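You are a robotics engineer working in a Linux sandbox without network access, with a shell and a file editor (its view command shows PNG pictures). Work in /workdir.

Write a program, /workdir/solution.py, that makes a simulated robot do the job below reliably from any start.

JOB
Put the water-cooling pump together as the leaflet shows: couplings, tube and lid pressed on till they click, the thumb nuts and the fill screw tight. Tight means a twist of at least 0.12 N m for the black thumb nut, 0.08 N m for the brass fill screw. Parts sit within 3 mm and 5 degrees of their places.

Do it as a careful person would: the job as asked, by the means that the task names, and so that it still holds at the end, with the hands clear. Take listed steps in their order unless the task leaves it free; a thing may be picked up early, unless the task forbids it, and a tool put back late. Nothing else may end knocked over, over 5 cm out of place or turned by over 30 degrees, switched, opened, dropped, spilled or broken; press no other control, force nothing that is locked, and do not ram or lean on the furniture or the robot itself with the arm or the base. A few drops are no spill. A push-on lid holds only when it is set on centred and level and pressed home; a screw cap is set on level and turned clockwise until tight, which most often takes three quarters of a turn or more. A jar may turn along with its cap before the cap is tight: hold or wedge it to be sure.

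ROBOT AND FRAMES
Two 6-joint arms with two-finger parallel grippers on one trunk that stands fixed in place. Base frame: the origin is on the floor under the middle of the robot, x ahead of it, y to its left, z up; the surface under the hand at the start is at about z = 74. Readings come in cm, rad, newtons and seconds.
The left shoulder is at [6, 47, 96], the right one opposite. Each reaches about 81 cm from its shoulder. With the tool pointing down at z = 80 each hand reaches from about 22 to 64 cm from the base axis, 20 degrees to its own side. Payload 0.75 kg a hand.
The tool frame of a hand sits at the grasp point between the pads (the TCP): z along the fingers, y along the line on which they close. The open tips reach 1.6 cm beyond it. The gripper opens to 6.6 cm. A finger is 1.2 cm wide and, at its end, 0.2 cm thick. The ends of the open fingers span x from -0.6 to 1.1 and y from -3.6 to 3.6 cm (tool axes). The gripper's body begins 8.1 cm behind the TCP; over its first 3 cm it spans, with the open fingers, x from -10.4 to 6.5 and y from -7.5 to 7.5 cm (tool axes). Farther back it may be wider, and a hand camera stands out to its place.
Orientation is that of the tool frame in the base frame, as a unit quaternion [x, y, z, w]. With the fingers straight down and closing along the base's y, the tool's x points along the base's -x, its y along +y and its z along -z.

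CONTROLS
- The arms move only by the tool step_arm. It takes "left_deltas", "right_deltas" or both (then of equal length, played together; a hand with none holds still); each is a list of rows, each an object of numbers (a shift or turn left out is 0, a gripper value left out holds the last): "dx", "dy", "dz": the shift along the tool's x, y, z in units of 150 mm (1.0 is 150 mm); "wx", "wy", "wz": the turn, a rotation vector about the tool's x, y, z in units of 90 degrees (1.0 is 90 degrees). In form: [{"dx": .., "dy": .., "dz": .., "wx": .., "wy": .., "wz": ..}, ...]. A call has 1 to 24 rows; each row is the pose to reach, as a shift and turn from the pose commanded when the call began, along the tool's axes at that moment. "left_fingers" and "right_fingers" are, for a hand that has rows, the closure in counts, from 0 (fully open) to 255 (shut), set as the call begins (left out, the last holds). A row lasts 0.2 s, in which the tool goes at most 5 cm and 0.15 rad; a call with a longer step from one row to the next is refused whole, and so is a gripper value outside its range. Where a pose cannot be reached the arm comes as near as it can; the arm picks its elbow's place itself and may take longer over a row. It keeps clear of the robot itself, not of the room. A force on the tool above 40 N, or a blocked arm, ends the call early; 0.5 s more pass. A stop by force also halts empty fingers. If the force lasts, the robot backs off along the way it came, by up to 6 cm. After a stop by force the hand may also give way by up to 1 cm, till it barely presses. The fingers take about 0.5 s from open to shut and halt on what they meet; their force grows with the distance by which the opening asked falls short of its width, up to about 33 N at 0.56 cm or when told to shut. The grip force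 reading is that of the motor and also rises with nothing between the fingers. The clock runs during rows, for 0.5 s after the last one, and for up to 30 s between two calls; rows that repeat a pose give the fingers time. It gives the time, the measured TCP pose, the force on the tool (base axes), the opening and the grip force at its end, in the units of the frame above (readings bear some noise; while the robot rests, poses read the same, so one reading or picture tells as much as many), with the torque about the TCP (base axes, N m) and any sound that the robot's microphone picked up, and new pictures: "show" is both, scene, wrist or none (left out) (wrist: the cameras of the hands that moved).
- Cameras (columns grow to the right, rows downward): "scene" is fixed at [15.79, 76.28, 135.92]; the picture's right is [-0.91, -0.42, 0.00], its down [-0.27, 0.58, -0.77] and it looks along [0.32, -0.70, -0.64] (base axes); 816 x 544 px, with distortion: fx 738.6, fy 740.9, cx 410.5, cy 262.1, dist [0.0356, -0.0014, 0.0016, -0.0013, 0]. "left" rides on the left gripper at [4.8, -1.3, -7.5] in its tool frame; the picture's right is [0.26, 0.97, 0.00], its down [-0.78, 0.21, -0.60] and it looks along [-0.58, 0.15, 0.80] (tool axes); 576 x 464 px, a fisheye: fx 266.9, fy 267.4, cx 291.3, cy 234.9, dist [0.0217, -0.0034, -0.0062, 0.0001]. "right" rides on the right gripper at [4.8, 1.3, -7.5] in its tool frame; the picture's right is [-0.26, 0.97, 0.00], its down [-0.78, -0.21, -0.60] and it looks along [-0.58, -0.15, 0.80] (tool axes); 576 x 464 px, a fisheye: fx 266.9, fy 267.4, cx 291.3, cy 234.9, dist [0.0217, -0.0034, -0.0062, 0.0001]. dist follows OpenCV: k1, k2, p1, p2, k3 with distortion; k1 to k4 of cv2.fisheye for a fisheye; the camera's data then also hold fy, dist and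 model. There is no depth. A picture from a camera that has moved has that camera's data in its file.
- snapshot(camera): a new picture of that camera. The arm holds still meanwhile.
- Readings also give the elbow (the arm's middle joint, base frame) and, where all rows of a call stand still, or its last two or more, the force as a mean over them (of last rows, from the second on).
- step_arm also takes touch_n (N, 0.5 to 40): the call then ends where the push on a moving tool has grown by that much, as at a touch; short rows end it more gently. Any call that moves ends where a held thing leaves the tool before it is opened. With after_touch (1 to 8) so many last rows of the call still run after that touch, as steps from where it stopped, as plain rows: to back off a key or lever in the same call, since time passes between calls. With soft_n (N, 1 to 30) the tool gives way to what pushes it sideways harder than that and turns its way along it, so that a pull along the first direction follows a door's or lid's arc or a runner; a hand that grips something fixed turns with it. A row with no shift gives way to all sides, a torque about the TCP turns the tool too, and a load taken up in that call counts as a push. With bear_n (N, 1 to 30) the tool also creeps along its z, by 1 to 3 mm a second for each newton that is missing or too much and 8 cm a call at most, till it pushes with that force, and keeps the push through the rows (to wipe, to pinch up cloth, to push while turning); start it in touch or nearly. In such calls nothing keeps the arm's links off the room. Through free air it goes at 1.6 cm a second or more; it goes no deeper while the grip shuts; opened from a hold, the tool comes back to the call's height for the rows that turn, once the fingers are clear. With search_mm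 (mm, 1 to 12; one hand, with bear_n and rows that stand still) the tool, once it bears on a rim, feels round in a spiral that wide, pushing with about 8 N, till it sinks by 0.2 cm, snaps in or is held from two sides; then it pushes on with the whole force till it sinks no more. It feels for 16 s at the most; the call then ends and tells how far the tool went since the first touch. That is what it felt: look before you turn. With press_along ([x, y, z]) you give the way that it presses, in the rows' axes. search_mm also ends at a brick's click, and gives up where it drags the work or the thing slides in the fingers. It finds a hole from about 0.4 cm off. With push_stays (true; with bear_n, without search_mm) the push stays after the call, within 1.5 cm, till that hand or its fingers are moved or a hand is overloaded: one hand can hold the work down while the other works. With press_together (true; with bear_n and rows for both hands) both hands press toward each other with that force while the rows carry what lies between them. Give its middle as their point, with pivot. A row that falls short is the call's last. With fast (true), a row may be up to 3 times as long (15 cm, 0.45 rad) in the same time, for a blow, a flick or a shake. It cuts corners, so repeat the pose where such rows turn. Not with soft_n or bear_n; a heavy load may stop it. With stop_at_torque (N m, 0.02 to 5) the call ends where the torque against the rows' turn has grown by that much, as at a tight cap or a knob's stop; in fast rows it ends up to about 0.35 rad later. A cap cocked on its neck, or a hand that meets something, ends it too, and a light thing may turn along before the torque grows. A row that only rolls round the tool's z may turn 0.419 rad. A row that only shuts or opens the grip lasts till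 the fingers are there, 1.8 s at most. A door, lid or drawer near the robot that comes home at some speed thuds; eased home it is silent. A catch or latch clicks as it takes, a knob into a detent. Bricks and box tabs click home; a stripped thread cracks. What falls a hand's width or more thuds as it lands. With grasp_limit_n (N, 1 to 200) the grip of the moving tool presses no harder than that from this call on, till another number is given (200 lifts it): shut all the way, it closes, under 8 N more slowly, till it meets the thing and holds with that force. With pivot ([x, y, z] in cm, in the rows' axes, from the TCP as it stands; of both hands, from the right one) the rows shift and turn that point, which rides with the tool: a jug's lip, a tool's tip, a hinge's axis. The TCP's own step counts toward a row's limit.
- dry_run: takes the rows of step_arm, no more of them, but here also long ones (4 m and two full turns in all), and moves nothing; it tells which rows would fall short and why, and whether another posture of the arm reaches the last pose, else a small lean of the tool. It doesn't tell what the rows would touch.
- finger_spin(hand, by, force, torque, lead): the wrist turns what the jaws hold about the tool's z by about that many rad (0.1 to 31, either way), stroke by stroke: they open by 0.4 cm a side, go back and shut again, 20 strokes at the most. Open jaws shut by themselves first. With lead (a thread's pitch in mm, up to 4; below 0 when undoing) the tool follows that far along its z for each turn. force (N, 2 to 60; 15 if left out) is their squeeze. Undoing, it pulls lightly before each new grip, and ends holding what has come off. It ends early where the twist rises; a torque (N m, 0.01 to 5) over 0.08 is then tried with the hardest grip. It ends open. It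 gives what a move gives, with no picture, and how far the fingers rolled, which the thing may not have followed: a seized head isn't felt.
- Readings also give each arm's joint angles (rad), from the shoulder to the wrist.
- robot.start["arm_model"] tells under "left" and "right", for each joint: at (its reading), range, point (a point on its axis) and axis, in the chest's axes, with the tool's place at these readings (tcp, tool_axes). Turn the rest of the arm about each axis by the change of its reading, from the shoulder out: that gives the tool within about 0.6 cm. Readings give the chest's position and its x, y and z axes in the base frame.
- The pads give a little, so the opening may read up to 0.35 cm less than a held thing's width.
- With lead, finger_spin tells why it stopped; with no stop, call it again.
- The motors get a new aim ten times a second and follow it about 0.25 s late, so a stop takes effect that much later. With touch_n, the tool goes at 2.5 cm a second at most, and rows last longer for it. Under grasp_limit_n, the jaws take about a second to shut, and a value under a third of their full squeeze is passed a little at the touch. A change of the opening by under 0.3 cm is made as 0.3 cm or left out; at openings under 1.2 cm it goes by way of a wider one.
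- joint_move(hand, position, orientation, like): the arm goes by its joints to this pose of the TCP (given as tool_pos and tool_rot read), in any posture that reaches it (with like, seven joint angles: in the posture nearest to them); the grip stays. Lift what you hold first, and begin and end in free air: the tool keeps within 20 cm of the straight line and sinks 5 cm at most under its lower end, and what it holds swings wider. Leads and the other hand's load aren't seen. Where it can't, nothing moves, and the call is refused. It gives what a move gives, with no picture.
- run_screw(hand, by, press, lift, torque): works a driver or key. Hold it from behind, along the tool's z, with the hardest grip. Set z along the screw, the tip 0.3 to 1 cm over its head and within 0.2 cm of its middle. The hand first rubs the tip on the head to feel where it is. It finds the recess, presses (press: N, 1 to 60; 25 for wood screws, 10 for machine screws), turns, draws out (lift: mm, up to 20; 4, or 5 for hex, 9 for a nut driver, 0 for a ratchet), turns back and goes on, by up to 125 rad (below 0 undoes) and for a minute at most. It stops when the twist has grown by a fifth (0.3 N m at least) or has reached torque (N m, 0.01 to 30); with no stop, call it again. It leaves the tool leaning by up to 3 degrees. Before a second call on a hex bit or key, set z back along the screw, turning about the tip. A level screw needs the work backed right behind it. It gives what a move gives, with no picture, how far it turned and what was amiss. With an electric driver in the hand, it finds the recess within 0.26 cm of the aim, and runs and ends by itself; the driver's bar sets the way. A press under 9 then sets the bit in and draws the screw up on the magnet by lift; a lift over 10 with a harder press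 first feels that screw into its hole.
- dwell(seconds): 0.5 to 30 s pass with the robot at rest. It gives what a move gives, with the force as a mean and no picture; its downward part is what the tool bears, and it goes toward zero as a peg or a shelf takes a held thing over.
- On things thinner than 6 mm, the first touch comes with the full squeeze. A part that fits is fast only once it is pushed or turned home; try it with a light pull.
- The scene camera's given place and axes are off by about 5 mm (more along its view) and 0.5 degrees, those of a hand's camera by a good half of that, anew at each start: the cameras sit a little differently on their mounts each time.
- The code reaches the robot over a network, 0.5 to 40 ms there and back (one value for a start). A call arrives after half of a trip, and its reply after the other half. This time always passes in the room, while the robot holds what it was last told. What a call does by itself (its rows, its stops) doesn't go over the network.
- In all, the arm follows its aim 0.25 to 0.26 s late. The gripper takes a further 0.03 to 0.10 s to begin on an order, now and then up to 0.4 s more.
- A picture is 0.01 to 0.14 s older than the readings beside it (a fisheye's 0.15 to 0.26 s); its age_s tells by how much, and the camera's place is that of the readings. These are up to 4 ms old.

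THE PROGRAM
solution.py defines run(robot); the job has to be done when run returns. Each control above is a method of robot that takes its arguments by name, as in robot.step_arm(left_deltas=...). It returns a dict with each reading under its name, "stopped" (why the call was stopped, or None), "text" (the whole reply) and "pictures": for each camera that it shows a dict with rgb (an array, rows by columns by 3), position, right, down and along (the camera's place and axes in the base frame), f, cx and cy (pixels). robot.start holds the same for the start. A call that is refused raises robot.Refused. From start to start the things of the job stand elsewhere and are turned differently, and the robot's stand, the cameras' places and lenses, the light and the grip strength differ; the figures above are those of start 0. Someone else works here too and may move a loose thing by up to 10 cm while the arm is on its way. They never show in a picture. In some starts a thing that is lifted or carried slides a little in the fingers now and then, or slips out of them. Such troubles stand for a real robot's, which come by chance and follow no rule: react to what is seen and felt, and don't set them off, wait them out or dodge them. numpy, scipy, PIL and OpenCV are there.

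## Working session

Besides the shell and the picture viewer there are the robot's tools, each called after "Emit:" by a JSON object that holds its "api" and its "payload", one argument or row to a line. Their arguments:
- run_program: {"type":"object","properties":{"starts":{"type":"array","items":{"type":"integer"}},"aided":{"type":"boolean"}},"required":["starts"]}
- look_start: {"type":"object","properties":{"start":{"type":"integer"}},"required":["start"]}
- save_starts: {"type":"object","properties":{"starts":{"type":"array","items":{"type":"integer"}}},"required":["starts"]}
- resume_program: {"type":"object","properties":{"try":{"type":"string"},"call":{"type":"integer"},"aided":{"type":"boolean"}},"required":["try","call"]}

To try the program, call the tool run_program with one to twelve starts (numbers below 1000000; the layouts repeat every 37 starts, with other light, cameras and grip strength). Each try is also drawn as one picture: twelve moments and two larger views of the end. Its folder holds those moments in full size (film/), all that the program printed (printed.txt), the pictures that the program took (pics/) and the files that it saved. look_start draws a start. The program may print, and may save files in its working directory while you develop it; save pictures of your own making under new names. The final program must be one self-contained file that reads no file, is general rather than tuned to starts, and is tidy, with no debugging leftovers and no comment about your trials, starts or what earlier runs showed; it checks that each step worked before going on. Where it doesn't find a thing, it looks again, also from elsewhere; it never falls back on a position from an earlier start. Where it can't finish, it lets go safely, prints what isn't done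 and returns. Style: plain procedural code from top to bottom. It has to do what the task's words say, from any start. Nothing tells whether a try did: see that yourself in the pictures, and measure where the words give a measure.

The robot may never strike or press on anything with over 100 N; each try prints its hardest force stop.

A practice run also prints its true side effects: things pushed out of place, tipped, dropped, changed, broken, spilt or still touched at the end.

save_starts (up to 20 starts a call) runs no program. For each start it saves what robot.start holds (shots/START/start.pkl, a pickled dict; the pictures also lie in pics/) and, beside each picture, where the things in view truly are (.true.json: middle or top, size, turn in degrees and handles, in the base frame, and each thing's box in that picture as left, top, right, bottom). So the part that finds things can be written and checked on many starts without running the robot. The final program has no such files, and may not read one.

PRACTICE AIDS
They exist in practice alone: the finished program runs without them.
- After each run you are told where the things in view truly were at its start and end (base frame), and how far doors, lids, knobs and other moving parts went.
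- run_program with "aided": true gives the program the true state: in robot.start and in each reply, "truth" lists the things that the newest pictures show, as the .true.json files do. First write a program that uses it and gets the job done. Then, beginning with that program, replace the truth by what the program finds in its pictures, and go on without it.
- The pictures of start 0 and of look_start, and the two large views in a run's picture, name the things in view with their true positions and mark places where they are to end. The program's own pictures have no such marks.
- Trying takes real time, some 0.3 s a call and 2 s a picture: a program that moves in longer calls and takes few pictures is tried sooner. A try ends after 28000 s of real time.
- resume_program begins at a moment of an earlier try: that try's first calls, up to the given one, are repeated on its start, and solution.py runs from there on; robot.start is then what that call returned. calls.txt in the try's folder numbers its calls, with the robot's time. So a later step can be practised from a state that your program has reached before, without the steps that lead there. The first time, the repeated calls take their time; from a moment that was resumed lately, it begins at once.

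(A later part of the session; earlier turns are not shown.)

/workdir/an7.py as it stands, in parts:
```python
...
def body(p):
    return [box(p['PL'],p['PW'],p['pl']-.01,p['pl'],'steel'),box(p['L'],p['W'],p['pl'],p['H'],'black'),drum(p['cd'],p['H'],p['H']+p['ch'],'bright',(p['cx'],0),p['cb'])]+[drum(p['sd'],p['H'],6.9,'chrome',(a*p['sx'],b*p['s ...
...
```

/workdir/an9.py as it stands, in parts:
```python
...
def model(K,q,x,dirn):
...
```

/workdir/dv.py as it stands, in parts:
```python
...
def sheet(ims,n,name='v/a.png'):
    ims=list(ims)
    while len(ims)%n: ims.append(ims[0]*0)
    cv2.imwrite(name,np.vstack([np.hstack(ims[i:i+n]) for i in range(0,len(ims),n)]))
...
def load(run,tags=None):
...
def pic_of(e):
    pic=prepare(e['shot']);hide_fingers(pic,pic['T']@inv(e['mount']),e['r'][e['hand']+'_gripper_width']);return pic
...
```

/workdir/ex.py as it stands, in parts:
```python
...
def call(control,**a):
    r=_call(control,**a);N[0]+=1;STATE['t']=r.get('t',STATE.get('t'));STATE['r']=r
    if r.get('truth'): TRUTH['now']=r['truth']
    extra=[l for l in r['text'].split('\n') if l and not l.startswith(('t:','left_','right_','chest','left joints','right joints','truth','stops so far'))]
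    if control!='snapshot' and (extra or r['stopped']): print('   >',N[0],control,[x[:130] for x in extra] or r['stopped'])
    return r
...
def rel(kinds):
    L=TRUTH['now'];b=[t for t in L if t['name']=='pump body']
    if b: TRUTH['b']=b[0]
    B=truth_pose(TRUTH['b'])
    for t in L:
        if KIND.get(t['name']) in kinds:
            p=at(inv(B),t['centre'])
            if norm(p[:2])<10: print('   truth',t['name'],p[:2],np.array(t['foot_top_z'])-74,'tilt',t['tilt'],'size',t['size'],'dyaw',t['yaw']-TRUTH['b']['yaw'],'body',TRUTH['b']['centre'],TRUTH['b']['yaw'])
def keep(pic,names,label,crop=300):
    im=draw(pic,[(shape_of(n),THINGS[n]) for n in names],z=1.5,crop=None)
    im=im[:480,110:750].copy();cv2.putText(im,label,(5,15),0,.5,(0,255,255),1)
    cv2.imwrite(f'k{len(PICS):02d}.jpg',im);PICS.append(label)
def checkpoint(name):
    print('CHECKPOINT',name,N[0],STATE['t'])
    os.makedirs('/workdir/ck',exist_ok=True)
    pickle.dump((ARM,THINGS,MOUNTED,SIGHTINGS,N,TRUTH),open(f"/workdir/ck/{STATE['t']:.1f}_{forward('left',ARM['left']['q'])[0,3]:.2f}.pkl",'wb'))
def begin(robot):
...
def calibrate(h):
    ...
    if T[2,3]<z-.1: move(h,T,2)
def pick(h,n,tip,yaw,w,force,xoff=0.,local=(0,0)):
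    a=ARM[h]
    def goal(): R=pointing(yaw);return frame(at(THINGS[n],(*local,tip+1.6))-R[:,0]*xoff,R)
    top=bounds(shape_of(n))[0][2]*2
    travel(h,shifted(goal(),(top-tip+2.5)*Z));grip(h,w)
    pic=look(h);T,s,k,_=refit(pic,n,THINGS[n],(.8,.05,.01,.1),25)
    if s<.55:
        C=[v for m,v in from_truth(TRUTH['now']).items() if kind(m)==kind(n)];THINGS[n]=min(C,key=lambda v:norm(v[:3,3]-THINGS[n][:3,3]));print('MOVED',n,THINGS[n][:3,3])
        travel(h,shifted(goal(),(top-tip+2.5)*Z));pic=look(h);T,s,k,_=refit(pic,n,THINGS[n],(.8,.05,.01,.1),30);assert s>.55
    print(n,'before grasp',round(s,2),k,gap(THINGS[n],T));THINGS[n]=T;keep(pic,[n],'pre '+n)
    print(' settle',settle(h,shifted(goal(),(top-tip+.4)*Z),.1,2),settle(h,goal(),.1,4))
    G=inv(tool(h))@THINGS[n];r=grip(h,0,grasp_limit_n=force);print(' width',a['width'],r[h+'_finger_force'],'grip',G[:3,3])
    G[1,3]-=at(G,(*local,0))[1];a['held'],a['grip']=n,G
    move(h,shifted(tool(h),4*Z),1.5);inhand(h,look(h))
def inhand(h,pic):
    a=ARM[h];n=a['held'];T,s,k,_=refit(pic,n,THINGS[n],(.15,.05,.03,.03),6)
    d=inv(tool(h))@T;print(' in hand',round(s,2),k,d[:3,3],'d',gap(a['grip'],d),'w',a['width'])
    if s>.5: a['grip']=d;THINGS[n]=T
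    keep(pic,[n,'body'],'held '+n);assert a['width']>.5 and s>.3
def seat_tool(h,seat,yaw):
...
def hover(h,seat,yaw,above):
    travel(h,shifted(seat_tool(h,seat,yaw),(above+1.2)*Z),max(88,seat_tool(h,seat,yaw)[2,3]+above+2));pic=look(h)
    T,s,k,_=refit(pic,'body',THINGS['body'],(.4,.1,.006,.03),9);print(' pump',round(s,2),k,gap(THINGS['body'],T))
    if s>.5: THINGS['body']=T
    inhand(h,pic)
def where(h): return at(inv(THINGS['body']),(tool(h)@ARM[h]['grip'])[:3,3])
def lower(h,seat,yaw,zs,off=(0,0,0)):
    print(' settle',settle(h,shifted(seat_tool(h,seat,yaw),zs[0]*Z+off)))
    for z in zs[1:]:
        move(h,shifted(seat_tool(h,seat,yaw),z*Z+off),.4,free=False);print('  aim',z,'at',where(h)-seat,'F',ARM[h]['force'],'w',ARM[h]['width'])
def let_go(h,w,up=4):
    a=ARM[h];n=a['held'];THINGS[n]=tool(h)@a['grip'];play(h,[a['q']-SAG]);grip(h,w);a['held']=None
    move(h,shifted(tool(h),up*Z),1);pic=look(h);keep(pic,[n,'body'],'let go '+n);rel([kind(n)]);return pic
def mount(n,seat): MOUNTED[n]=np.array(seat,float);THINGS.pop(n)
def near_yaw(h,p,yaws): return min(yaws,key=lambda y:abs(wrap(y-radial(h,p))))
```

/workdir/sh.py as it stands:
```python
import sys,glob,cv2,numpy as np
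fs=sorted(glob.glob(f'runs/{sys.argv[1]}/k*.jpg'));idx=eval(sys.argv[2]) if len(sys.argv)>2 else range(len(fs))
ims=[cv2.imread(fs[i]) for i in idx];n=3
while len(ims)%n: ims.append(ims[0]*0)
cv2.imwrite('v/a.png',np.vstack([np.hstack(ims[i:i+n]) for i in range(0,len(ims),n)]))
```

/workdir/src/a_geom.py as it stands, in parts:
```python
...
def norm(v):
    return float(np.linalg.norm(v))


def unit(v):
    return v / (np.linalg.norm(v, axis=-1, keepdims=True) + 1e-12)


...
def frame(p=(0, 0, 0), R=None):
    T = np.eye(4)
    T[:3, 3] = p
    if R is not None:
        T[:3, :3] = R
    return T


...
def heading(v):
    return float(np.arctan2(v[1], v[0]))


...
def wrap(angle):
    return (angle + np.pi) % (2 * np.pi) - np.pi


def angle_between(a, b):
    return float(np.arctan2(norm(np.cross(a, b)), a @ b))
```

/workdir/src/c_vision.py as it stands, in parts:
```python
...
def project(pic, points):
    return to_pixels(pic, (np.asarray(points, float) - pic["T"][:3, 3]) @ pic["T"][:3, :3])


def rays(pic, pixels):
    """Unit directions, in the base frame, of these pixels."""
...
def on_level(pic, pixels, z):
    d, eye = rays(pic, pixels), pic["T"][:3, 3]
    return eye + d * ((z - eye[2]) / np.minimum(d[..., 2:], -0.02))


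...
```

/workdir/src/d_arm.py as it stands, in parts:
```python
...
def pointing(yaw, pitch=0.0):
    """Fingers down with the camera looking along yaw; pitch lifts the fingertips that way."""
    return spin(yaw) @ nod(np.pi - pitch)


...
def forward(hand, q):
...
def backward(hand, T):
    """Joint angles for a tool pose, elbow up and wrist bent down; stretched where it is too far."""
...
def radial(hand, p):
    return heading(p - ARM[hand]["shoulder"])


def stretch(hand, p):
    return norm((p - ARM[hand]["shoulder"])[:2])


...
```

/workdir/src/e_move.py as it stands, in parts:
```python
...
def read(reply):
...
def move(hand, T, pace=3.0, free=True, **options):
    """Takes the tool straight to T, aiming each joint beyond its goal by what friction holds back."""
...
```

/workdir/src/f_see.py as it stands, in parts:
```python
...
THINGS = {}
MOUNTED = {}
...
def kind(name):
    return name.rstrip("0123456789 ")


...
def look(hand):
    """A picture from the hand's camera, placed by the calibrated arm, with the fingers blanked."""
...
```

```bash
cd /workdir
python3 - <<'E'
s=open('ex.py').read()
s=s.replace("def pick(h,n,tip,yaw,w,force,xoff=0.,local=(0,0)):","def pick(h,n,tip,yaw,w,force,xoff=0.,local=(0,0),side=0):").replace("-R[:,0]*xoff,R)","-R[:,0]*xoff+R[:,1]*side,R)").replace("G[1,3]-=at(G,(*local,0))[1];","G[1,3]-=at(G,(*local,0))[1]+side;").replace("assert a['width']>.5","assert a['width']>.2")
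open('ex.py','w').write(s)
E
cat > solution.py <<'E'
import sys; sys.path.insert(0,'/workdir')
from ex import *
def run(robot):
    h='left'
    if begin(robot):
        calibrate(h);checkpoint('cal')
    by=heading(THINGS['body'][:3,0]);cy=near_yaw(h,THINGS['body'][:3,3],[by,by+np.pi])
    MOUNTED['impeller'][2]=2.78
    n='ring';y=heading(THINGS['seal holder'][:3,1]);pick(h,n,.05,near_yaw(h,THINGS[n][:3,3],[y,y+np.pi]),1.3,8,.3,side=2.25)
    seat=np.array([-1.8,0,4.05]);hover(h,seat,cy,1.1);lower(h,seat,cy,[1.3,.9,.6,.4]);checkpoint('ring down');keep(look(h),[n],'down');rel([n]);let_go(h,.8);mount(n,seat);checkpoint(n)
    n='top';y=heading(THINGS[n][:3,0]);ys=[y,y+np.pi];k=int(np.argmin([max(abs(wrap(y+j*np.pi-radial(h,THINGS[n][:3,3]))),abs(wrap(by+j*np.pi-radial(h,THINGS['body'][:3,3])))) for j in(0,1)]))
    pick(h,n,.5,ys[k],6.6,30,0,(-.2,0))
    seat=np.array([0,0,4.05]);hover(h,seat,cy,3);lower(h,seat,cy,[3.1,2.6,2,1,.5,0,-.3]);let_go(h,6.6,6);rel(['ring','impeller']);mount(n,seat);checkpoint(n)
    n=min([x for x in THINGS if kind(x)=='nut'],key=lambda x:stretch(h,THINGS[x][:3,3]));pick(h,n,.3,radial(h,THINGS[n][:3,3])+.8,3,15)
    xy=min(STUDS,key=lambda s:stretch(h,at(THINGS['body'],(*s,0))));seat=np.array([*xy,6.24]);cy=radial(h,THINGS['body'][:3,3])
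    hover(h,seat,cy,.7);lower(h,seat,cy,[.95,.6,.3]);checkpoint('nut down');look(h);rel(['nut'])
    r=call('finger_spin',hand=h,by=12,force=15,torque=.15,lead=.7);print(where(h)-seat,ARM[h]['width'],r[h+'_moment'],ARM[h]['q']);keep(look(h),[n,'body'],'spun');rel(['nut'])
E
```

```text
(no output)
```

Emit:
{"api": "resume_program", "payload": {
  "try": "010_start7",
  "call": 38,
  "aided": true
}}

```text
start 7: the program ran to its end; ended at 257 s after 85 calls; force stops 0; side effects: pump body is still touched; pump top is still touched; picture: runs/016_start7/film.png
truly, at the start (base frame, cm): pump body middle [38.3, 10.3, 77.4], turned 89.0 degrees; orange impeller middle [49.9, 17.0, 75.1], turned -111.0 degrees; red seal ring middle [30.0, 24.7, 75.5], turned -101.0 degrees; white pump top middle [46.2, 29.2, 75.6], turned -127.0 degrees; blue strainer middle [37.2, -2.6, 76.8], turned -43.0 degrees; black thumb nut middle [44.6, -4.9, 74.7], turned -29.0 degrees; black thumb nut middle [24.0, -20.9, 74.7], turned -111.0 degrees; black thumb nut middle [28.2, -22.2, 74.7], turned -148.0 degrees; black thumb nut middle [25.1, 5.6, 74.7], turned 46.0 degrees; chrome hose coupling middle [46.4, -10.1, 74.9], turned -79.0 degrees; chrome hose coupling middle [49.8, 9.0, 74.9], turned 176.0 degrees; clear reservoir tube middle [25.2, -12.3, 76.3], turned 167.0 degrees; black reservoir lid middle [28.3, -28.5, 75.0], turned -119.0 degrees; brass fill screw middle [44.5, -17.4, 75.0], turned -13.0 degrees; fitting holder middle [36.6, -18.0, 74.7], turned -90.0 degrees; seal holder middle [30.0, 24.7, 74.9], turned -101.0 degrees
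truly, at the end (base frame, cm): pump body middle [38.3, 10.3, 77.4], turned 88.0 degrees; white pump top middle [38.3, 10.3, 80.0], turned 88.0 degrees; blue strainer middle [37.2, -2.6, 76.8], turned -43.0 degrees; black thumb nut middle [44.6, -4.9, 74.7], turned -29.0 degrees; black thumb nut middle [24.0, -20.9, 74.7], turned -111.0 degrees; black thumb nut middle [28.2, -22.2, 74.7], turned -148.0 degrees; black thumb nut middle [26.6, 17.6, 74.8], turned 25.0 degrees; chrome hose coupling middle [46.4, -10.1, 74.9], turned -79.0 degrees; chrome hose coupling middle [49.8, 9.0, 74.9], turned 176.0 degrees; clear reservoir tube middle [25.2, -12.3, 76.3], turned 167.0 degrees; black reservoir lid middle [28.3, -28.5, 75.0], turned -119.0 degrees; brass fill screw middle [44.5, -17.4, 75.0], turned -13.0 degrees; seal holder middle [30.0, 24.7, 74.9], turned -101.0 degrees; key switch middle [34.7, -46.9, 75.5], turned -90.0 degrees; key switch middle [34.7, -50.5, 75.5], turned -90.0 degrees; key switch middle [38.5, -46.9, 75.5], turned -90.0 degrees
nd 0.75 421 [0.24 0.01 2.07] d [-0.02  0.01 -0.02  0.   -0.    0.  ] w 5.56
 pump 1.0 48 [ 0.   -0.   -0.   -0.    0.   -0.01]
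 in hand 0.75 421 [ 0.24 -0.01  2.06] d [-0.01 -0.01 -0.01  0.    0.   -0.  ] w 5.56
 settle (2, array([ 0.4 ,  0.44, -0.38]))
  aim 2.6 at [-0.06  0.01  2.74] F [ 0.7 -0.7  3.2] w 5.56
  aim 2 at [-0.09 -0.01  2.08] F [ 1.4 -2.6  4.4] w 5.56
  aim 1 at [-0.12 -0.01  1.11] F [-0.1 -2.4  2.5] w 5.56
  aim 0.5 at [-0.11 -0.03  0.52] F [-3.3  2.1  2.1] w 5.56
  aim 0 at [-0.13 -0.04  0.34] F [-1.6 -0.2  8.3] w 5.56
  aim -0.3 at [-0.17 -0.05  0.33] F [ 0.9 -4.5 11.5] w 5.56
   truth white pump top [-0.1 -0. ] [4.2 7.7] tilt 1 size [14.0, 5.6, 3.2] dyaw 0.0 body [38.3, 10.3, 77.4] 88.0
   truth orange impeller [-1.8   0.04] [2.8 5.1] tilt 0 size [3.4, 3.4, 2.3] dyaw -247.0 body [38.3, 10.3, 77.4] 88.0
   truth red seal ring [-1.5  -0.05] [4.  4.9] tilt 6 size [4.9, 4.8, 0.4] dyaw 89.0 body [38.3, 10.3, 77.4] 88.0
CHECKPOINT top 93 163.8
MOVED nut 4 [23.1 -0.4 74. ]
nut 4 before grasp 0.76 46 [-1.07 -0.46 -0.   -0.   -0.    0.  ]
   > 104 step_arm ["left hand out of reach, approached as far as the arm can: row 2 (row 2: the arm would meet the robot's body; short by 0.7 cm and 0"]
   > 105 step_arm ["left hand out of reach, approached as far as the arm can: row 1 (row 1: the arm would meet the robot's body; short by 1.6 cm and 0"]
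   > 106 step_arm ["left hand out of reach, approached as far as the arm can: row 1 (row 1: the arm would meet the robot's body; short by 1.6 cm and 0"]
   > 107 step_arm ["left hand out of reach, approached as far as the arm can: row 1 (row 1: the arm would meet the robot's body; short by 1.3 cm and 0"]
 settle (2, array([0.34, 0.93, 0.06])) (4, array([ 0.81, -0.2 ,  7.34]))
 width 1.48 15.5 grip [ 0.08 -0.02  2.63]
 in hand 0.99 36 [-0.13  0.04  2.64] d [-0.21  0.04  0.01  0.02  0.06  0.  ] w 1.48
 pump 0.9 257 [-0.12 -0.06  0.35  0.01  0.01  0.01]
 in hand 0.83 37 [-0.13  0.04  2.65] d [-0.   -0.01  0.01  0.01  0.01 -0.  ] w 1.48
 settle (4, array([-0.11, -1.11,  0.6 ]))
  aim 0.6 at [-0.07 -0.06  0.59] F [ 1.5 -1.9  3.9] w 1.48
  aim 0.3 at [-0.05 -0.    0.27] F [ 1.1 -1.8  4. ] w 1.48
CHECKPOINT nut down 120 204.7
   truth black thumb nut [6.13 2.22] [7.1 8.8] tilt 4 size [1.6, 1.6, 1.5] dyaw -71.0 body [38.3, 10.3, 77.4] 88.0
   > 122 finger_spin ['fingers rolled: 2.618', 'strokes: 2', 'stopped: the grip shut on nothing']
[-0.04 -0.19 -1.4 ] 0.44 [-0.04, 0.04, -0.01] [-0.84  0.46  1.78  0.1   0.83  1.65]
```

```bash
cd /workdir && head -22 runs/016_start7/printed.txt | cut -c1-200; python3 sh.py 016_start7 '[2,3,4,6,7,8]'
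```

```text
/workdir/ck/70.5_38.04.pkl
ring before grasp 0.99 230 [-0.72 -0.43  0.03 -0.   -0.    0.  ]
 settle (2, array([0.26, 0.05, 0.24])) (1, array([-0.18, -0.23, -0.37]))
 width 0.39 9.6 grip [ 0.27 -2.24  1.6 ]
 in hand 0.99 124 [ 0.29 -2.23  1.61] d [ 0.02  0.02  0.01  0.01 -0.01  0.  ] w 0.39
 pump 0.95 210 [-0.12  0.1   0.05 -0.    0.01 -0.  ]
 in hand 0.91 122 [ 0.28 -2.23  1.62] d [-0.02  0.    0.    0.   -0.03 -0.  ] w 0.39
 settle (4, array([-0.11,  0.31, -0.57]))
  aim 0.9 at [ 0.02 -0.02  1.05] F [ 1.2 -3.   2.6] w 0.39
  aim 0.6 at [-0.12  0.    0.7 ] F [-0.9  0.8  1.9] w 0.39
  aim 0.4 at [ 0.13 -0.03  0.5 ] F [-5.1  5.7  3.4] w 0.39
CHECKPOINT ring down 60 108.7
   truth red seal ring [-1.5   0.07] [4.5 5.1] tilt 2 size [4.9, 4.8, 0.4] dyaw 89.0 body [38.3, 10.3, 77.4] 89.0
   truth red seal ring [-1.4  -0.05] [4.  4.9] tilt 6 size [4.9, 4.8, 0.4] dyaw 89.0 body [38.3, 10.3, 77.4] 88.0
CHECKPOINT ring 65 113.2
top before grasp 0.91 339 [ 0.02  0.11  0.13 -0.   -0.01 -0.  ]
 settle (1, array([ 0.38, -0.75,  0.43])) (1, array([-0.11,  0.9 , -0.06]))
 width 5.56 30.5 grip [ 0.26 -0.07  2.09]
 in hand 0.75 421 [0.24 0.01 2.07] d [-0.02  0.01 -0.02  0.   -0.    0.  ] w 5.56
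 pump 1.0 48 [ 0.   -0.   -0.   -0.    0.   -0.01]
 in hand 0.75 421 [ 0.24 -0.01  2.06] d [-0.01 -0.01 -0.01  0.    0.   -0.  ] w 5.56
 settle (2, array([ 0.4 ,  0.44, -0.38]))
```

View /workdir/v/a.png

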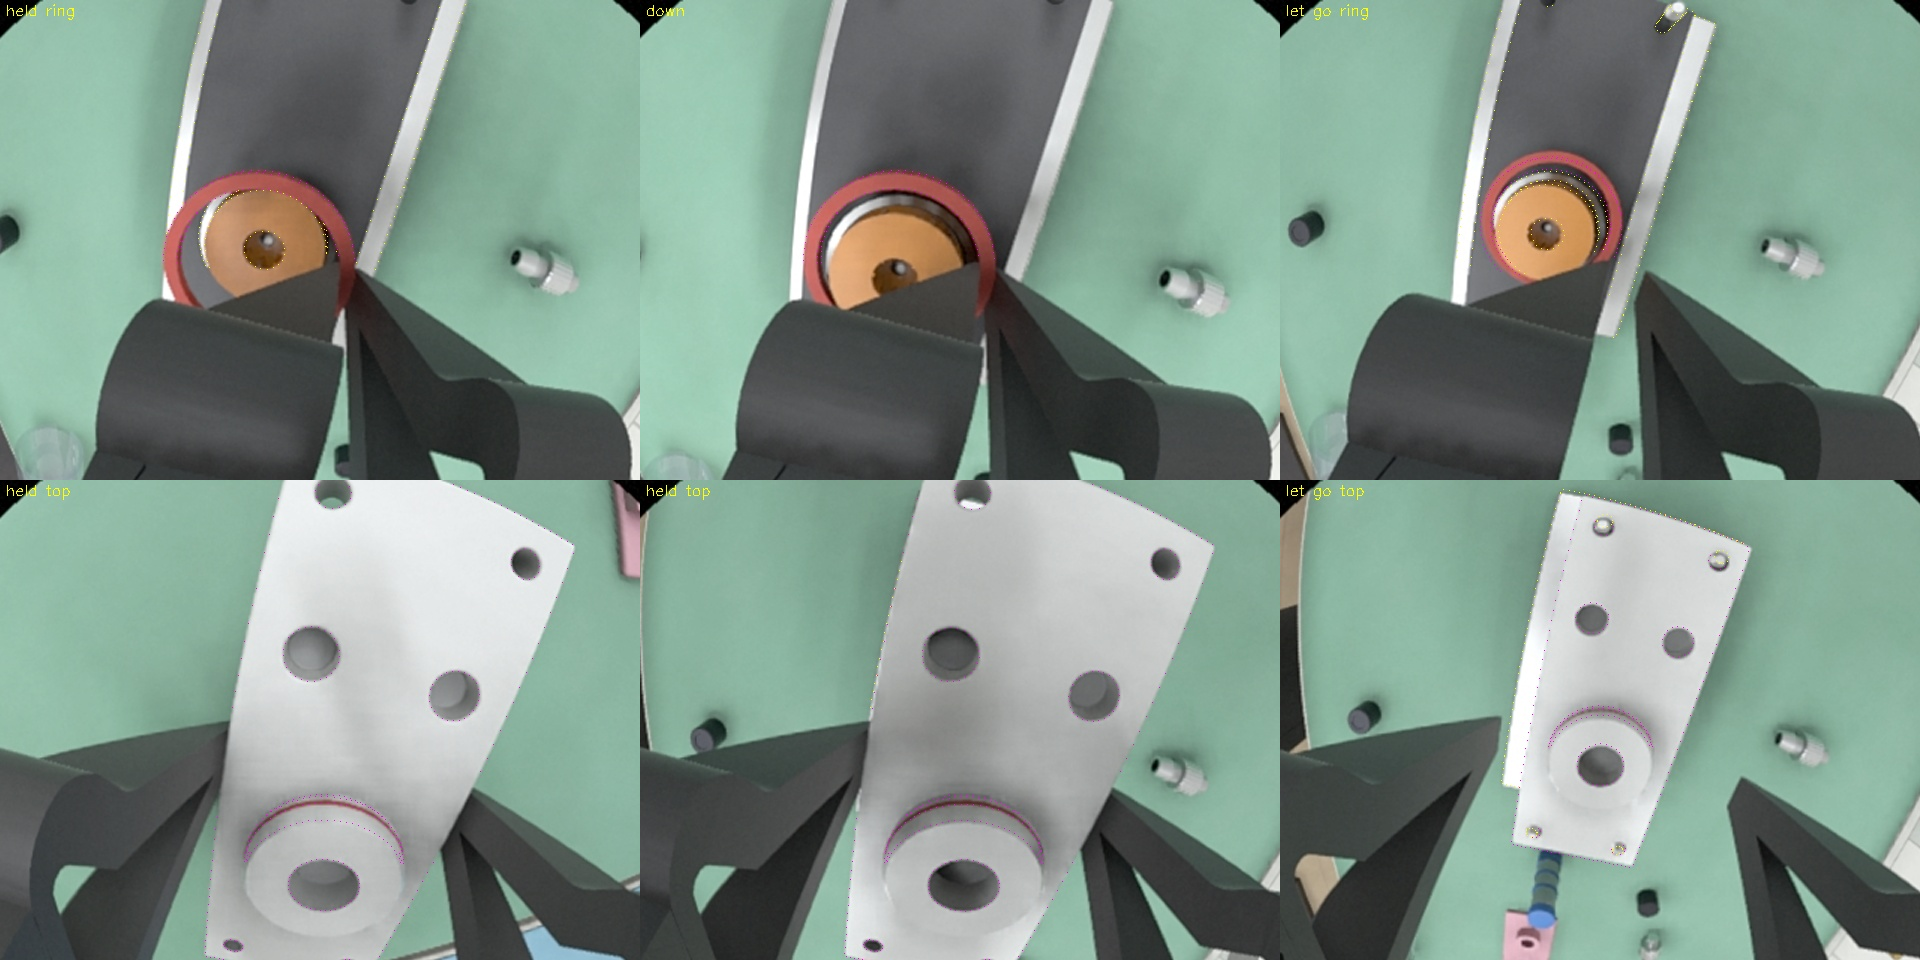

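```bash
cd /workdir && cp solution.py exp2.py
cat > solution.py <<'E'
import sys,re; sys.path.insert(0,'/workdir')
from ex import *
def run(robot):
    h='left';begin(robot);a=ARM[h]
    move('right',frame((28,-45,102),pointing(0)))
    first=True
    for y in (-3,20,40):
      for z in (75.9,80,86):
        o=f'y{y} z{z}: '
        for yaw in (0,45,90,-45,-90,-135,180):
            R=pointing(yaw*DEG)
            q=backward(h,frame((30,y,90),R))
            if abs(q[5])>2.9: o+='   -- ';continue
            move(h,frame((32,max(y,2),92),R));base=forward(h,a['aim'])
            xs=np.arange(29,12,-1.);rows=[row(base,frame((x,y,z),R)) for x in xs]
            r=robot.dry_run(left_deltas=rows);t=r['text']
            if first: print(t,r.keys());first=False
            m=re.search(r'rows? (\d+)',t);o+=f"{xs[int(m.group(1))-1] if m else 0:5.0f}{'b' if 'body' in t else ' '}"
        print(o)
E
```

```text
(no output)
```

Emit:
{"api": "run_program", "payload": {
  "starts": [2],
  "aided": true
}}

```text
start 2: the program ran to its end; ended at 289 s after 144 calls; force stops 0; side effects: none; picture: runs/017_start2/film.png
truly, at the start (base frame, cm): pump body middle [39.1, 3.4, 77.4], turned 175.0 degrees; orange impeller middle [22.3, 27.4, 75.1], turned 52.0 degrees; red seal ring middle [31.0, 24.8, 75.5], turned -78.0 degrees; white pump top middle [49.0, 24.3, 75.6], turned -60.0 degrees; blue strainer middle [44.8, -19.2, 76.8], turned -177.0 degrees; black thumb nut middle [24.0, -1.1, 74.7], turned 118.0 degrees; black thumb nut middle [38.2, -10.5, 74.7], turned 9.0 degrees; black thumb nut middle [19.7, -9.6, 74.7], turned -157.0 degrees; black thumb nut middle [36.6, 17.4, 74.7], turned -79.0 degrees; chrome hose coupling middle [47.1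, 12.8, 74.9], turned 130.0 degrees; chrome hose coupling middle [22.4, 4.5, 74.9], turned -120.0 degrees; clear reservoir tube middle [24.0, 11.9, 76.3], turned -53.0 degrees; black reservoir lid middle [50.3, -13.9, 75.0], turned -80.0 degrees; brass fill screw middle [37.5, -5.9, 75.0], turned 89.0 degrees; fitting holder middle [31.6, -18.0, 74.7], turned -90.0 degrees; seal holder middle [31.0, 24.8, 74.9], turned -78.0 degrees
truly, at the end (base frame, cm): pump body middle [39.1, 3.4, 77.4], turned 175.0 degrees; orange impeller middle [22.3, 27.4, 75.1], turned 52.0 degrees; red seal ring middle [31.0, 24.8, 75.5], turned -78.0 degrees; white pump top middle [49.0, 24.3, 75.6], turned -60.0 degrees; blue strainer middle [44.8, -19.2, 76.8], turned -177.0 degrees; black thumb nut middle [24.0, -1.1, 74.7], turned 118.0 degrees; black thumb nut middle [38.2, -10.5, 74.7], turned 9.0 degrees; black thumb nut middle [19.7, -9.6, 74.7], turned -157.0 degrees; black thumb nut middle [36.6, 17.4, 74.7], turned -79.0 degrees; chrome hose coupling middle [47.1, 12.8, 74.9], turned 130.0 degrees; chrome hose coupling middle [22.4, 4.5, 74.9], turned -120.0 degrees; clear reservoir tube middle [24.0, 11.9, 76.3], turned -53.0 degrees; black reservoir lid middle [50.3, -13.9, 75.0], turned -80.0 degrees; brass fill screw middle [37.5, -5.9, 75.0], turned 89.0 degrees; seal holder middle [31.0, 24.8, 74.9], turned -78.0 degrees; key switch middle [29.7, -46.9, 75.5], turned -90.0 degrees
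left mount 1.0
right mount 0.9408545198509811
left hand would fall short: row 8, 9, 10, 11, 12, 13, 14, 15, 16, 17 (row 8: the arm would meet the robot's body; short by 0.9 cm and 0.0 rad; no clear posture reaches the last pose from here) dict_keys(['stopped', 'text', 'left hand would fall short', 'truth', 'pictures'])
y-3 z75.9:    22b   23b   23b   23b   23b   23b   19b
y-3 z80:    18b   22b   22b   22b   22b   22b   18b
y-3 z86:     0     0     0     0     0     0     0 
y20 z75.9:    22b   23b   24b   23b   23b   23b   19b
y20 z80:    18b   22b   22b   22b   22b   22b   19b
y20 z86:     0     0     0     0     0     0     0 
y40 z75.9:    22b   23b   24b   23b   24b   23b   26b
y40 z80:    19b   22b   22b   22b   22b   22b   24b
y40 z86:    17b   20b   20b   15b   20b   20b   17b
```

```bash
cd /workdir
cat > an20.py <<'E'
from dv import *
E=pickle.load(open('E.pkl','rb'))
for i,off,c in ((336,(0,0),[(29,205),(462,291),(420,527)]),(102,(864,0),[(1655,223),(1232,330),(1290,565)])):
    pic=pic_of(E[i]);u=(np.array(c,float)-off)/1.5
    a,b=on_level(pic,u[:2],74);d=rays(pic,u[2]);n=unit(b-a);eye=pic['T'][:3,3];t=eye+d*((b-eye)@n)/(d@n)
    print(E[i]['run'],a,b,norm(b-a),t,norm(t-b),angle_between(t-b,Z)/DEG)
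idx=sorted(range(len(E)),key=lambda i:E[i]['shot']['position'][0]+8*E[i]['shot']['along'][0]-.3*E[i]['shot']['position'][2])
idx=[i for i in idx if E[i]['shot']['position'][2]>92][:12:3];print(idx,[E[i]['shot']['position'] for i in idx])
ims=[]
for i in idx:
    pic=pic_of(E[i]);im=(255*(pic['rgb'][...,::-1]/255.)**.5).astype(np.uint8).copy()
    for x,z,col in((18,74,(0,0,255)),(14,74,(0,255,255)),(14,82,(255,0,0)),(10,82,(255,0,255))):
        for u in project(pic,[(x,y,z) for y in np.arange(-60,60,2)]): cv2.circle(im,tuple(u.round().astype(int)),1,col,-1)
    ims.append(im)
sheet(ims,2)
E
OPENBLAS_NUM_THREADS=1 python3 an20.py
```

```text
005_start27 [ 63.58 -34.12  74.  ] [68.04  8.97 74.  ] 43.31736221803941 [ 82.93   7.43 100.5 ] 30.43173690977748 29.45079919614926
005_start2 [62.7  23.84 74.  ] [ 56.82 -18.48  74.  ] 42.72527368070046 [ 72.24 -20.62 100.96] 31.13430701547286 30.015216251080343
[176, 24, 217, 62] [array([ 17.28, -13.61,  92.71]), array([ 27.09,  22.28, 103.95]), array([ 23.28,  13.58, 104.48]), array([ 22.07,  -1.3 , 100.72])]
```

View /workdir/runs/017_start2/film/05_120s.png

```text
The path /workdir/runs/017_start2/film/05_120s.png does not exist. Please provide a valid path.
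```

```bash
cd /workdir && ls && wc -l src/*.py *.py | tail -60
```

```text
E.pkl
__pycache__
an1.py
an10.py
an11.py
an12.py
an13.py
an14.py
an15.py
an16.py
an17.py
an18.py
an19.py
an2.py
an20.py
an3.py
an4.py
an5.py
an6.py
an7.py
an8.py
an9.py
arms.pkl
cal.pkl
cal0.pkl
cal1.pkl
ck
dev.py
dv.py
ex.py
exp1.py
exp2.py
lay.py
pics
runs
sh.py
shots
solution.py
src
st.py
start0
v
   82 src/a_geom.py
   73 src/b_models.py
  323 src/c_vision.py
  137 src/d_arm.py
   68 src/e_move.py
   81 src/f_see.py
   10 an1.py
   19 an10.py
   18 an11.py
   17 an12.py
   37 an13.py
   11 an14.py
   14 an15.py
   10 an16.py
    7 an17.py
   16 an18.py
    7 an19.py
   21 an2.py
   15 an20.py
   11 an3.py
   20 an4.py
   14 an5.py
   50 an6.py
   12 an7.py
   13 an8.py
   40 an9.py
   75 dev.py
   74 dv.py
  123 ex.py
   20 exp1.py
   17 exp2.py
   26 lay.py
    5 sh.py
   19 solution.py
   18 st.py
 1503 total
```

```bash
cd /workdir && cat src/a_geom.py src/b_models.py
```

```text
import cv2
import numpy as np
from scipy.spatial.transform import Rotation

cv2.setNumThreads(1)

X, Y, Z = np.eye(3)
DEG = np.pi / 180


# ---------------------------------------------------------------- geometry

def norm(v):
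    return float(np.linalg.norm(v))


def unit(v):
    return v / (np.linalg.norm(v, axis=-1, keepdims=True) + 1e-12)


def rot(w):
    return cv2.Rodrigues(np.asarray(w, float))[0]


def rotvec(R):
    return Rotation.from_matrix(R).as_rotvec()


def frame(p=(0, 0, 0), R=None):
    T = np.eye(4)
    T[:3, 3] = p
    if R is not None:
        T[:3, :3] = R
    return T


def inv(T):
    return frame(-T[:3, :3].T @ T[:3, 3], T[:3, :3].T)


def at(T, points):
    return np.asarray(points, float) @ T[:3, :3].T + T[:3, 3]


def shifted(T, d):
    return frame(T[:3, 3] + d, T[:3, :3])


def twisted(T, twist, centre):
    """T turned by twist[3:] about centre, then shifted by twist[:3]."""
    R = rot(twist[3:])
    return frame(centre + twist[:3] + R @ (T[:3, 3] - centre), R @ T[:3, :3])


def gap(A, B):
    """Shift and turn that lead from pose A to pose B."""
    return np.r_[B[:3, 3] - A[:3, 3], rotvec(B[:3, :3] @ A[:3, :3].T)]


def align(a, b):
    """The smallest rotation that turns direction a into b."""
    axis = np.cross(a, b)
    if norm(axis) < 1e-9 and a @ b < 0:
        return rot(unit(np.cross(a, X if abs(a[0]) < 0.9 else Y)) * np.pi)
    return rot(unit(axis) * np.arctan2(norm(axis), a @ b))


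def heading(v):
    return float(np.arctan2(v[1], v[0]))


def way(angle):
    return np.array([np.cos(angle), np.sin(angle), 0.0])


def wrap(angle):
    return (angle + np.pi) % (2 * np.pi) - np.pi


def angle_between(a, b):
    return float(np.arctan2(norm(np.cross(a, b)), a @ b))


# ---------------------------------------------------------------- the parts (cm, z up, foot at z = 0)

MAT = np.array([84.0, 128, 102])
# Colour facing up, colour facing sideways, and how much of the brightness is mere reflection.
LOOKS = {
    "black": (50, 48, 54, 20, 27, 24, 0),
    "hole": (14, 14, 15, 14, 14, 15, 0),
    "pit": (85, 87, 85, 85, 87, 85, 0),
    "white": (192, 192, 192, 128, 140, 132, 0),
    "steel": (165, 165, 168, 84, 128, 102, 0.5),
    "bright": (170, 170, 172, 50, 52, 52, 0),
    "chrome": (150, 150, 152, 115, 125, 120, 1),
    "brass": (165, 132, 55, 80, 88, 30, 0.6),
    "orange": (195, 115, 45, 110, 68, 18, 0),
    "brown": (70, 40, 12, 70, 40, 12, 0),
    "red": (160, 48, 42, 105, 32, 28, 0),
    "blue": (52, 92, 165, 30, 62, 108, 0),
    "mesh": (70, 88, 85, 62, 80, 75, 0),
    "clear": (120, 140, 143, 112, 135, 136, 0.3),
    "pink": (160, 105, 125, 105, 70, 80, 0),
}


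def box(length, width, z0, z1, look):
    half = np.array([length / 2, width / 2, 0])
    return {"low": -half + z0 * Z, "high": half + z1 * Z, "look": look}


def drum(diameter, z0, z1, look, xy=(0, 0), bore=0.0):
    return {"r": diameter / 2, "bore": bore / 2, "z": (z0, z1), "xy": np.array(xy, float), "look": look}


def spot(diameter, z, look, xy=(0, 0)):
    return drum(diameter, z, z, look, xy)


STUDS = [(6.1, 1.9), (-6.1, -1.9), (6.1, -1.9), (-6.1, 1.9)]
PORTS = [(3.0, 1.5), (3.0, -1.5)]
WELL = (-1.8, 0.0)
SHAPES = {
    "body": [box(15.92, 8.7, 0.52, 0.53, "steel"), box(14, 5.6, 0.53, 4.05, "black"),
             drum(4.13, 4.05, 4.48, "bright", WELL, 3.53)] + [drum(0.45, 4.05, 6.9, "chrome", xy) for xy in STUDS],
    "top": [box(14, 5.6, 0, 2.19, "white"), drum(3.77, 2.19, 3.2, "white", WELL), spot(1.67, 3.201, "pit", WELL),
            drum(3.9, 2.39, 2.67, "red", WELL)] + [spot(0.62, 2.191, "hole", xy) for xy in STUDS]
           + [spot(1.08, 2.191, "pit", xy) for xy in PORTS],
    "impeller": [drum(2.79, 0, 1.35, "black"), drum(3.43, 1.35, 2.33, "orange"), spot(1.14, 2.331, "brown")],
    "ring": [drum(4.93, 0, 0.37, "red", bore=4.18)],
    "nut": [drum(1.58, 0, 1.39, "black")],
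    "coupling": [drum(0.93, 0, 0.81, "chrome"), drum(1.76, 0.81, 2.01, "chrome"), drum(1.08, 2.01, 3.5, "chrome")],
    "strainer": [drum(1.6, 0, 1.28, "blue"), drum(1.55, 1.28, 4.98, "mesh"), drum(1.6, 4.98, 5.55, "blue")],
    "tube": [drum(4.85, 0, 1.25, "black", bore=3.8), drum(4.3, 1.25, 9.0, "clear", bore=3.8)],
    "lid": [drum(3.7, 0, 0.87, "black", bore=1.32), drum(4.89, 0.87, 2.15, "black", bore=1.32)],
    "screw": [drum(1.2, 0, 0.76, "brass"), drum(2.13, 0.76, 2.0, "brass")],
    "seal holder": [box(6.8, 6.8, 0, 0.4, "pink"), box(1.6, 6.8, 0.4, 1.28, "pink"), drum(1.6, 1.28, 1.8, "pink")],
    "fitting holder": [box(19, 4, 0, 0.36, "pink")] + [
        drum(outer, 0.36, 1.31, "pink", (x, 0), inner)
        for x, outer, inner in ((-7.27, 1.92, 1.05), (-2.42, 1.92, 1.09), (2.43, 2.54, 1.72), (7.27, 2.13, 1.29))],
}

# The finger on the tool's +y side, with y counted from its pad.
FINGER_LINES = [((0.835, 0, 1.6), (-0.13, 0, 1.6), 8, 0.12, 0.85),
                ((-0.13, 0, 1.6), (-2.396, 0.61, -4.8), 16, 0.03, 0.7),
                ((0.835, 0.23, 1.6), (1.828, 2.21, -3.2), 16, 0.03, 0.7)]
FINGER_BODIES = [[(0.835, 0, 1.6), (-0.13, 0, 1.6), (0.835, 0.23, 1.6), (-0.13, 0.23, 1.6), (1.9, 0.5, -3.4),
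                  (1.9, 2.25, -3.3), (-2.36, 0.61, -4.8), (-2.36, 2.6, -4.8)],
                 [(x, y, z) for y in (0.6, 2.6) for x, z in ((1.9, -3.4), (2.65, -4.0), (2.85, -4.8), (1, -5))],
                 [(x, y, z) for y in (0.6, 3.0) for x, z in ((2.4, -5.2), (2.4, -7.5), (-2.3, -7.5), (-2.3, -4.8))]]

# Per joint (rad): the sag under gravity, the lag from friction, and errors too small to correct.
SAG = np.array([0, 7.5, -4.5, 0, 3, 0]) / 1000
FRICTION = np.array([5.5, 12, 8.5, 4, 4, 4.5]) / 1000
SLACK = np.array([0.8, 1.2, 1.8, 2, 2, 4]) / 1000
```

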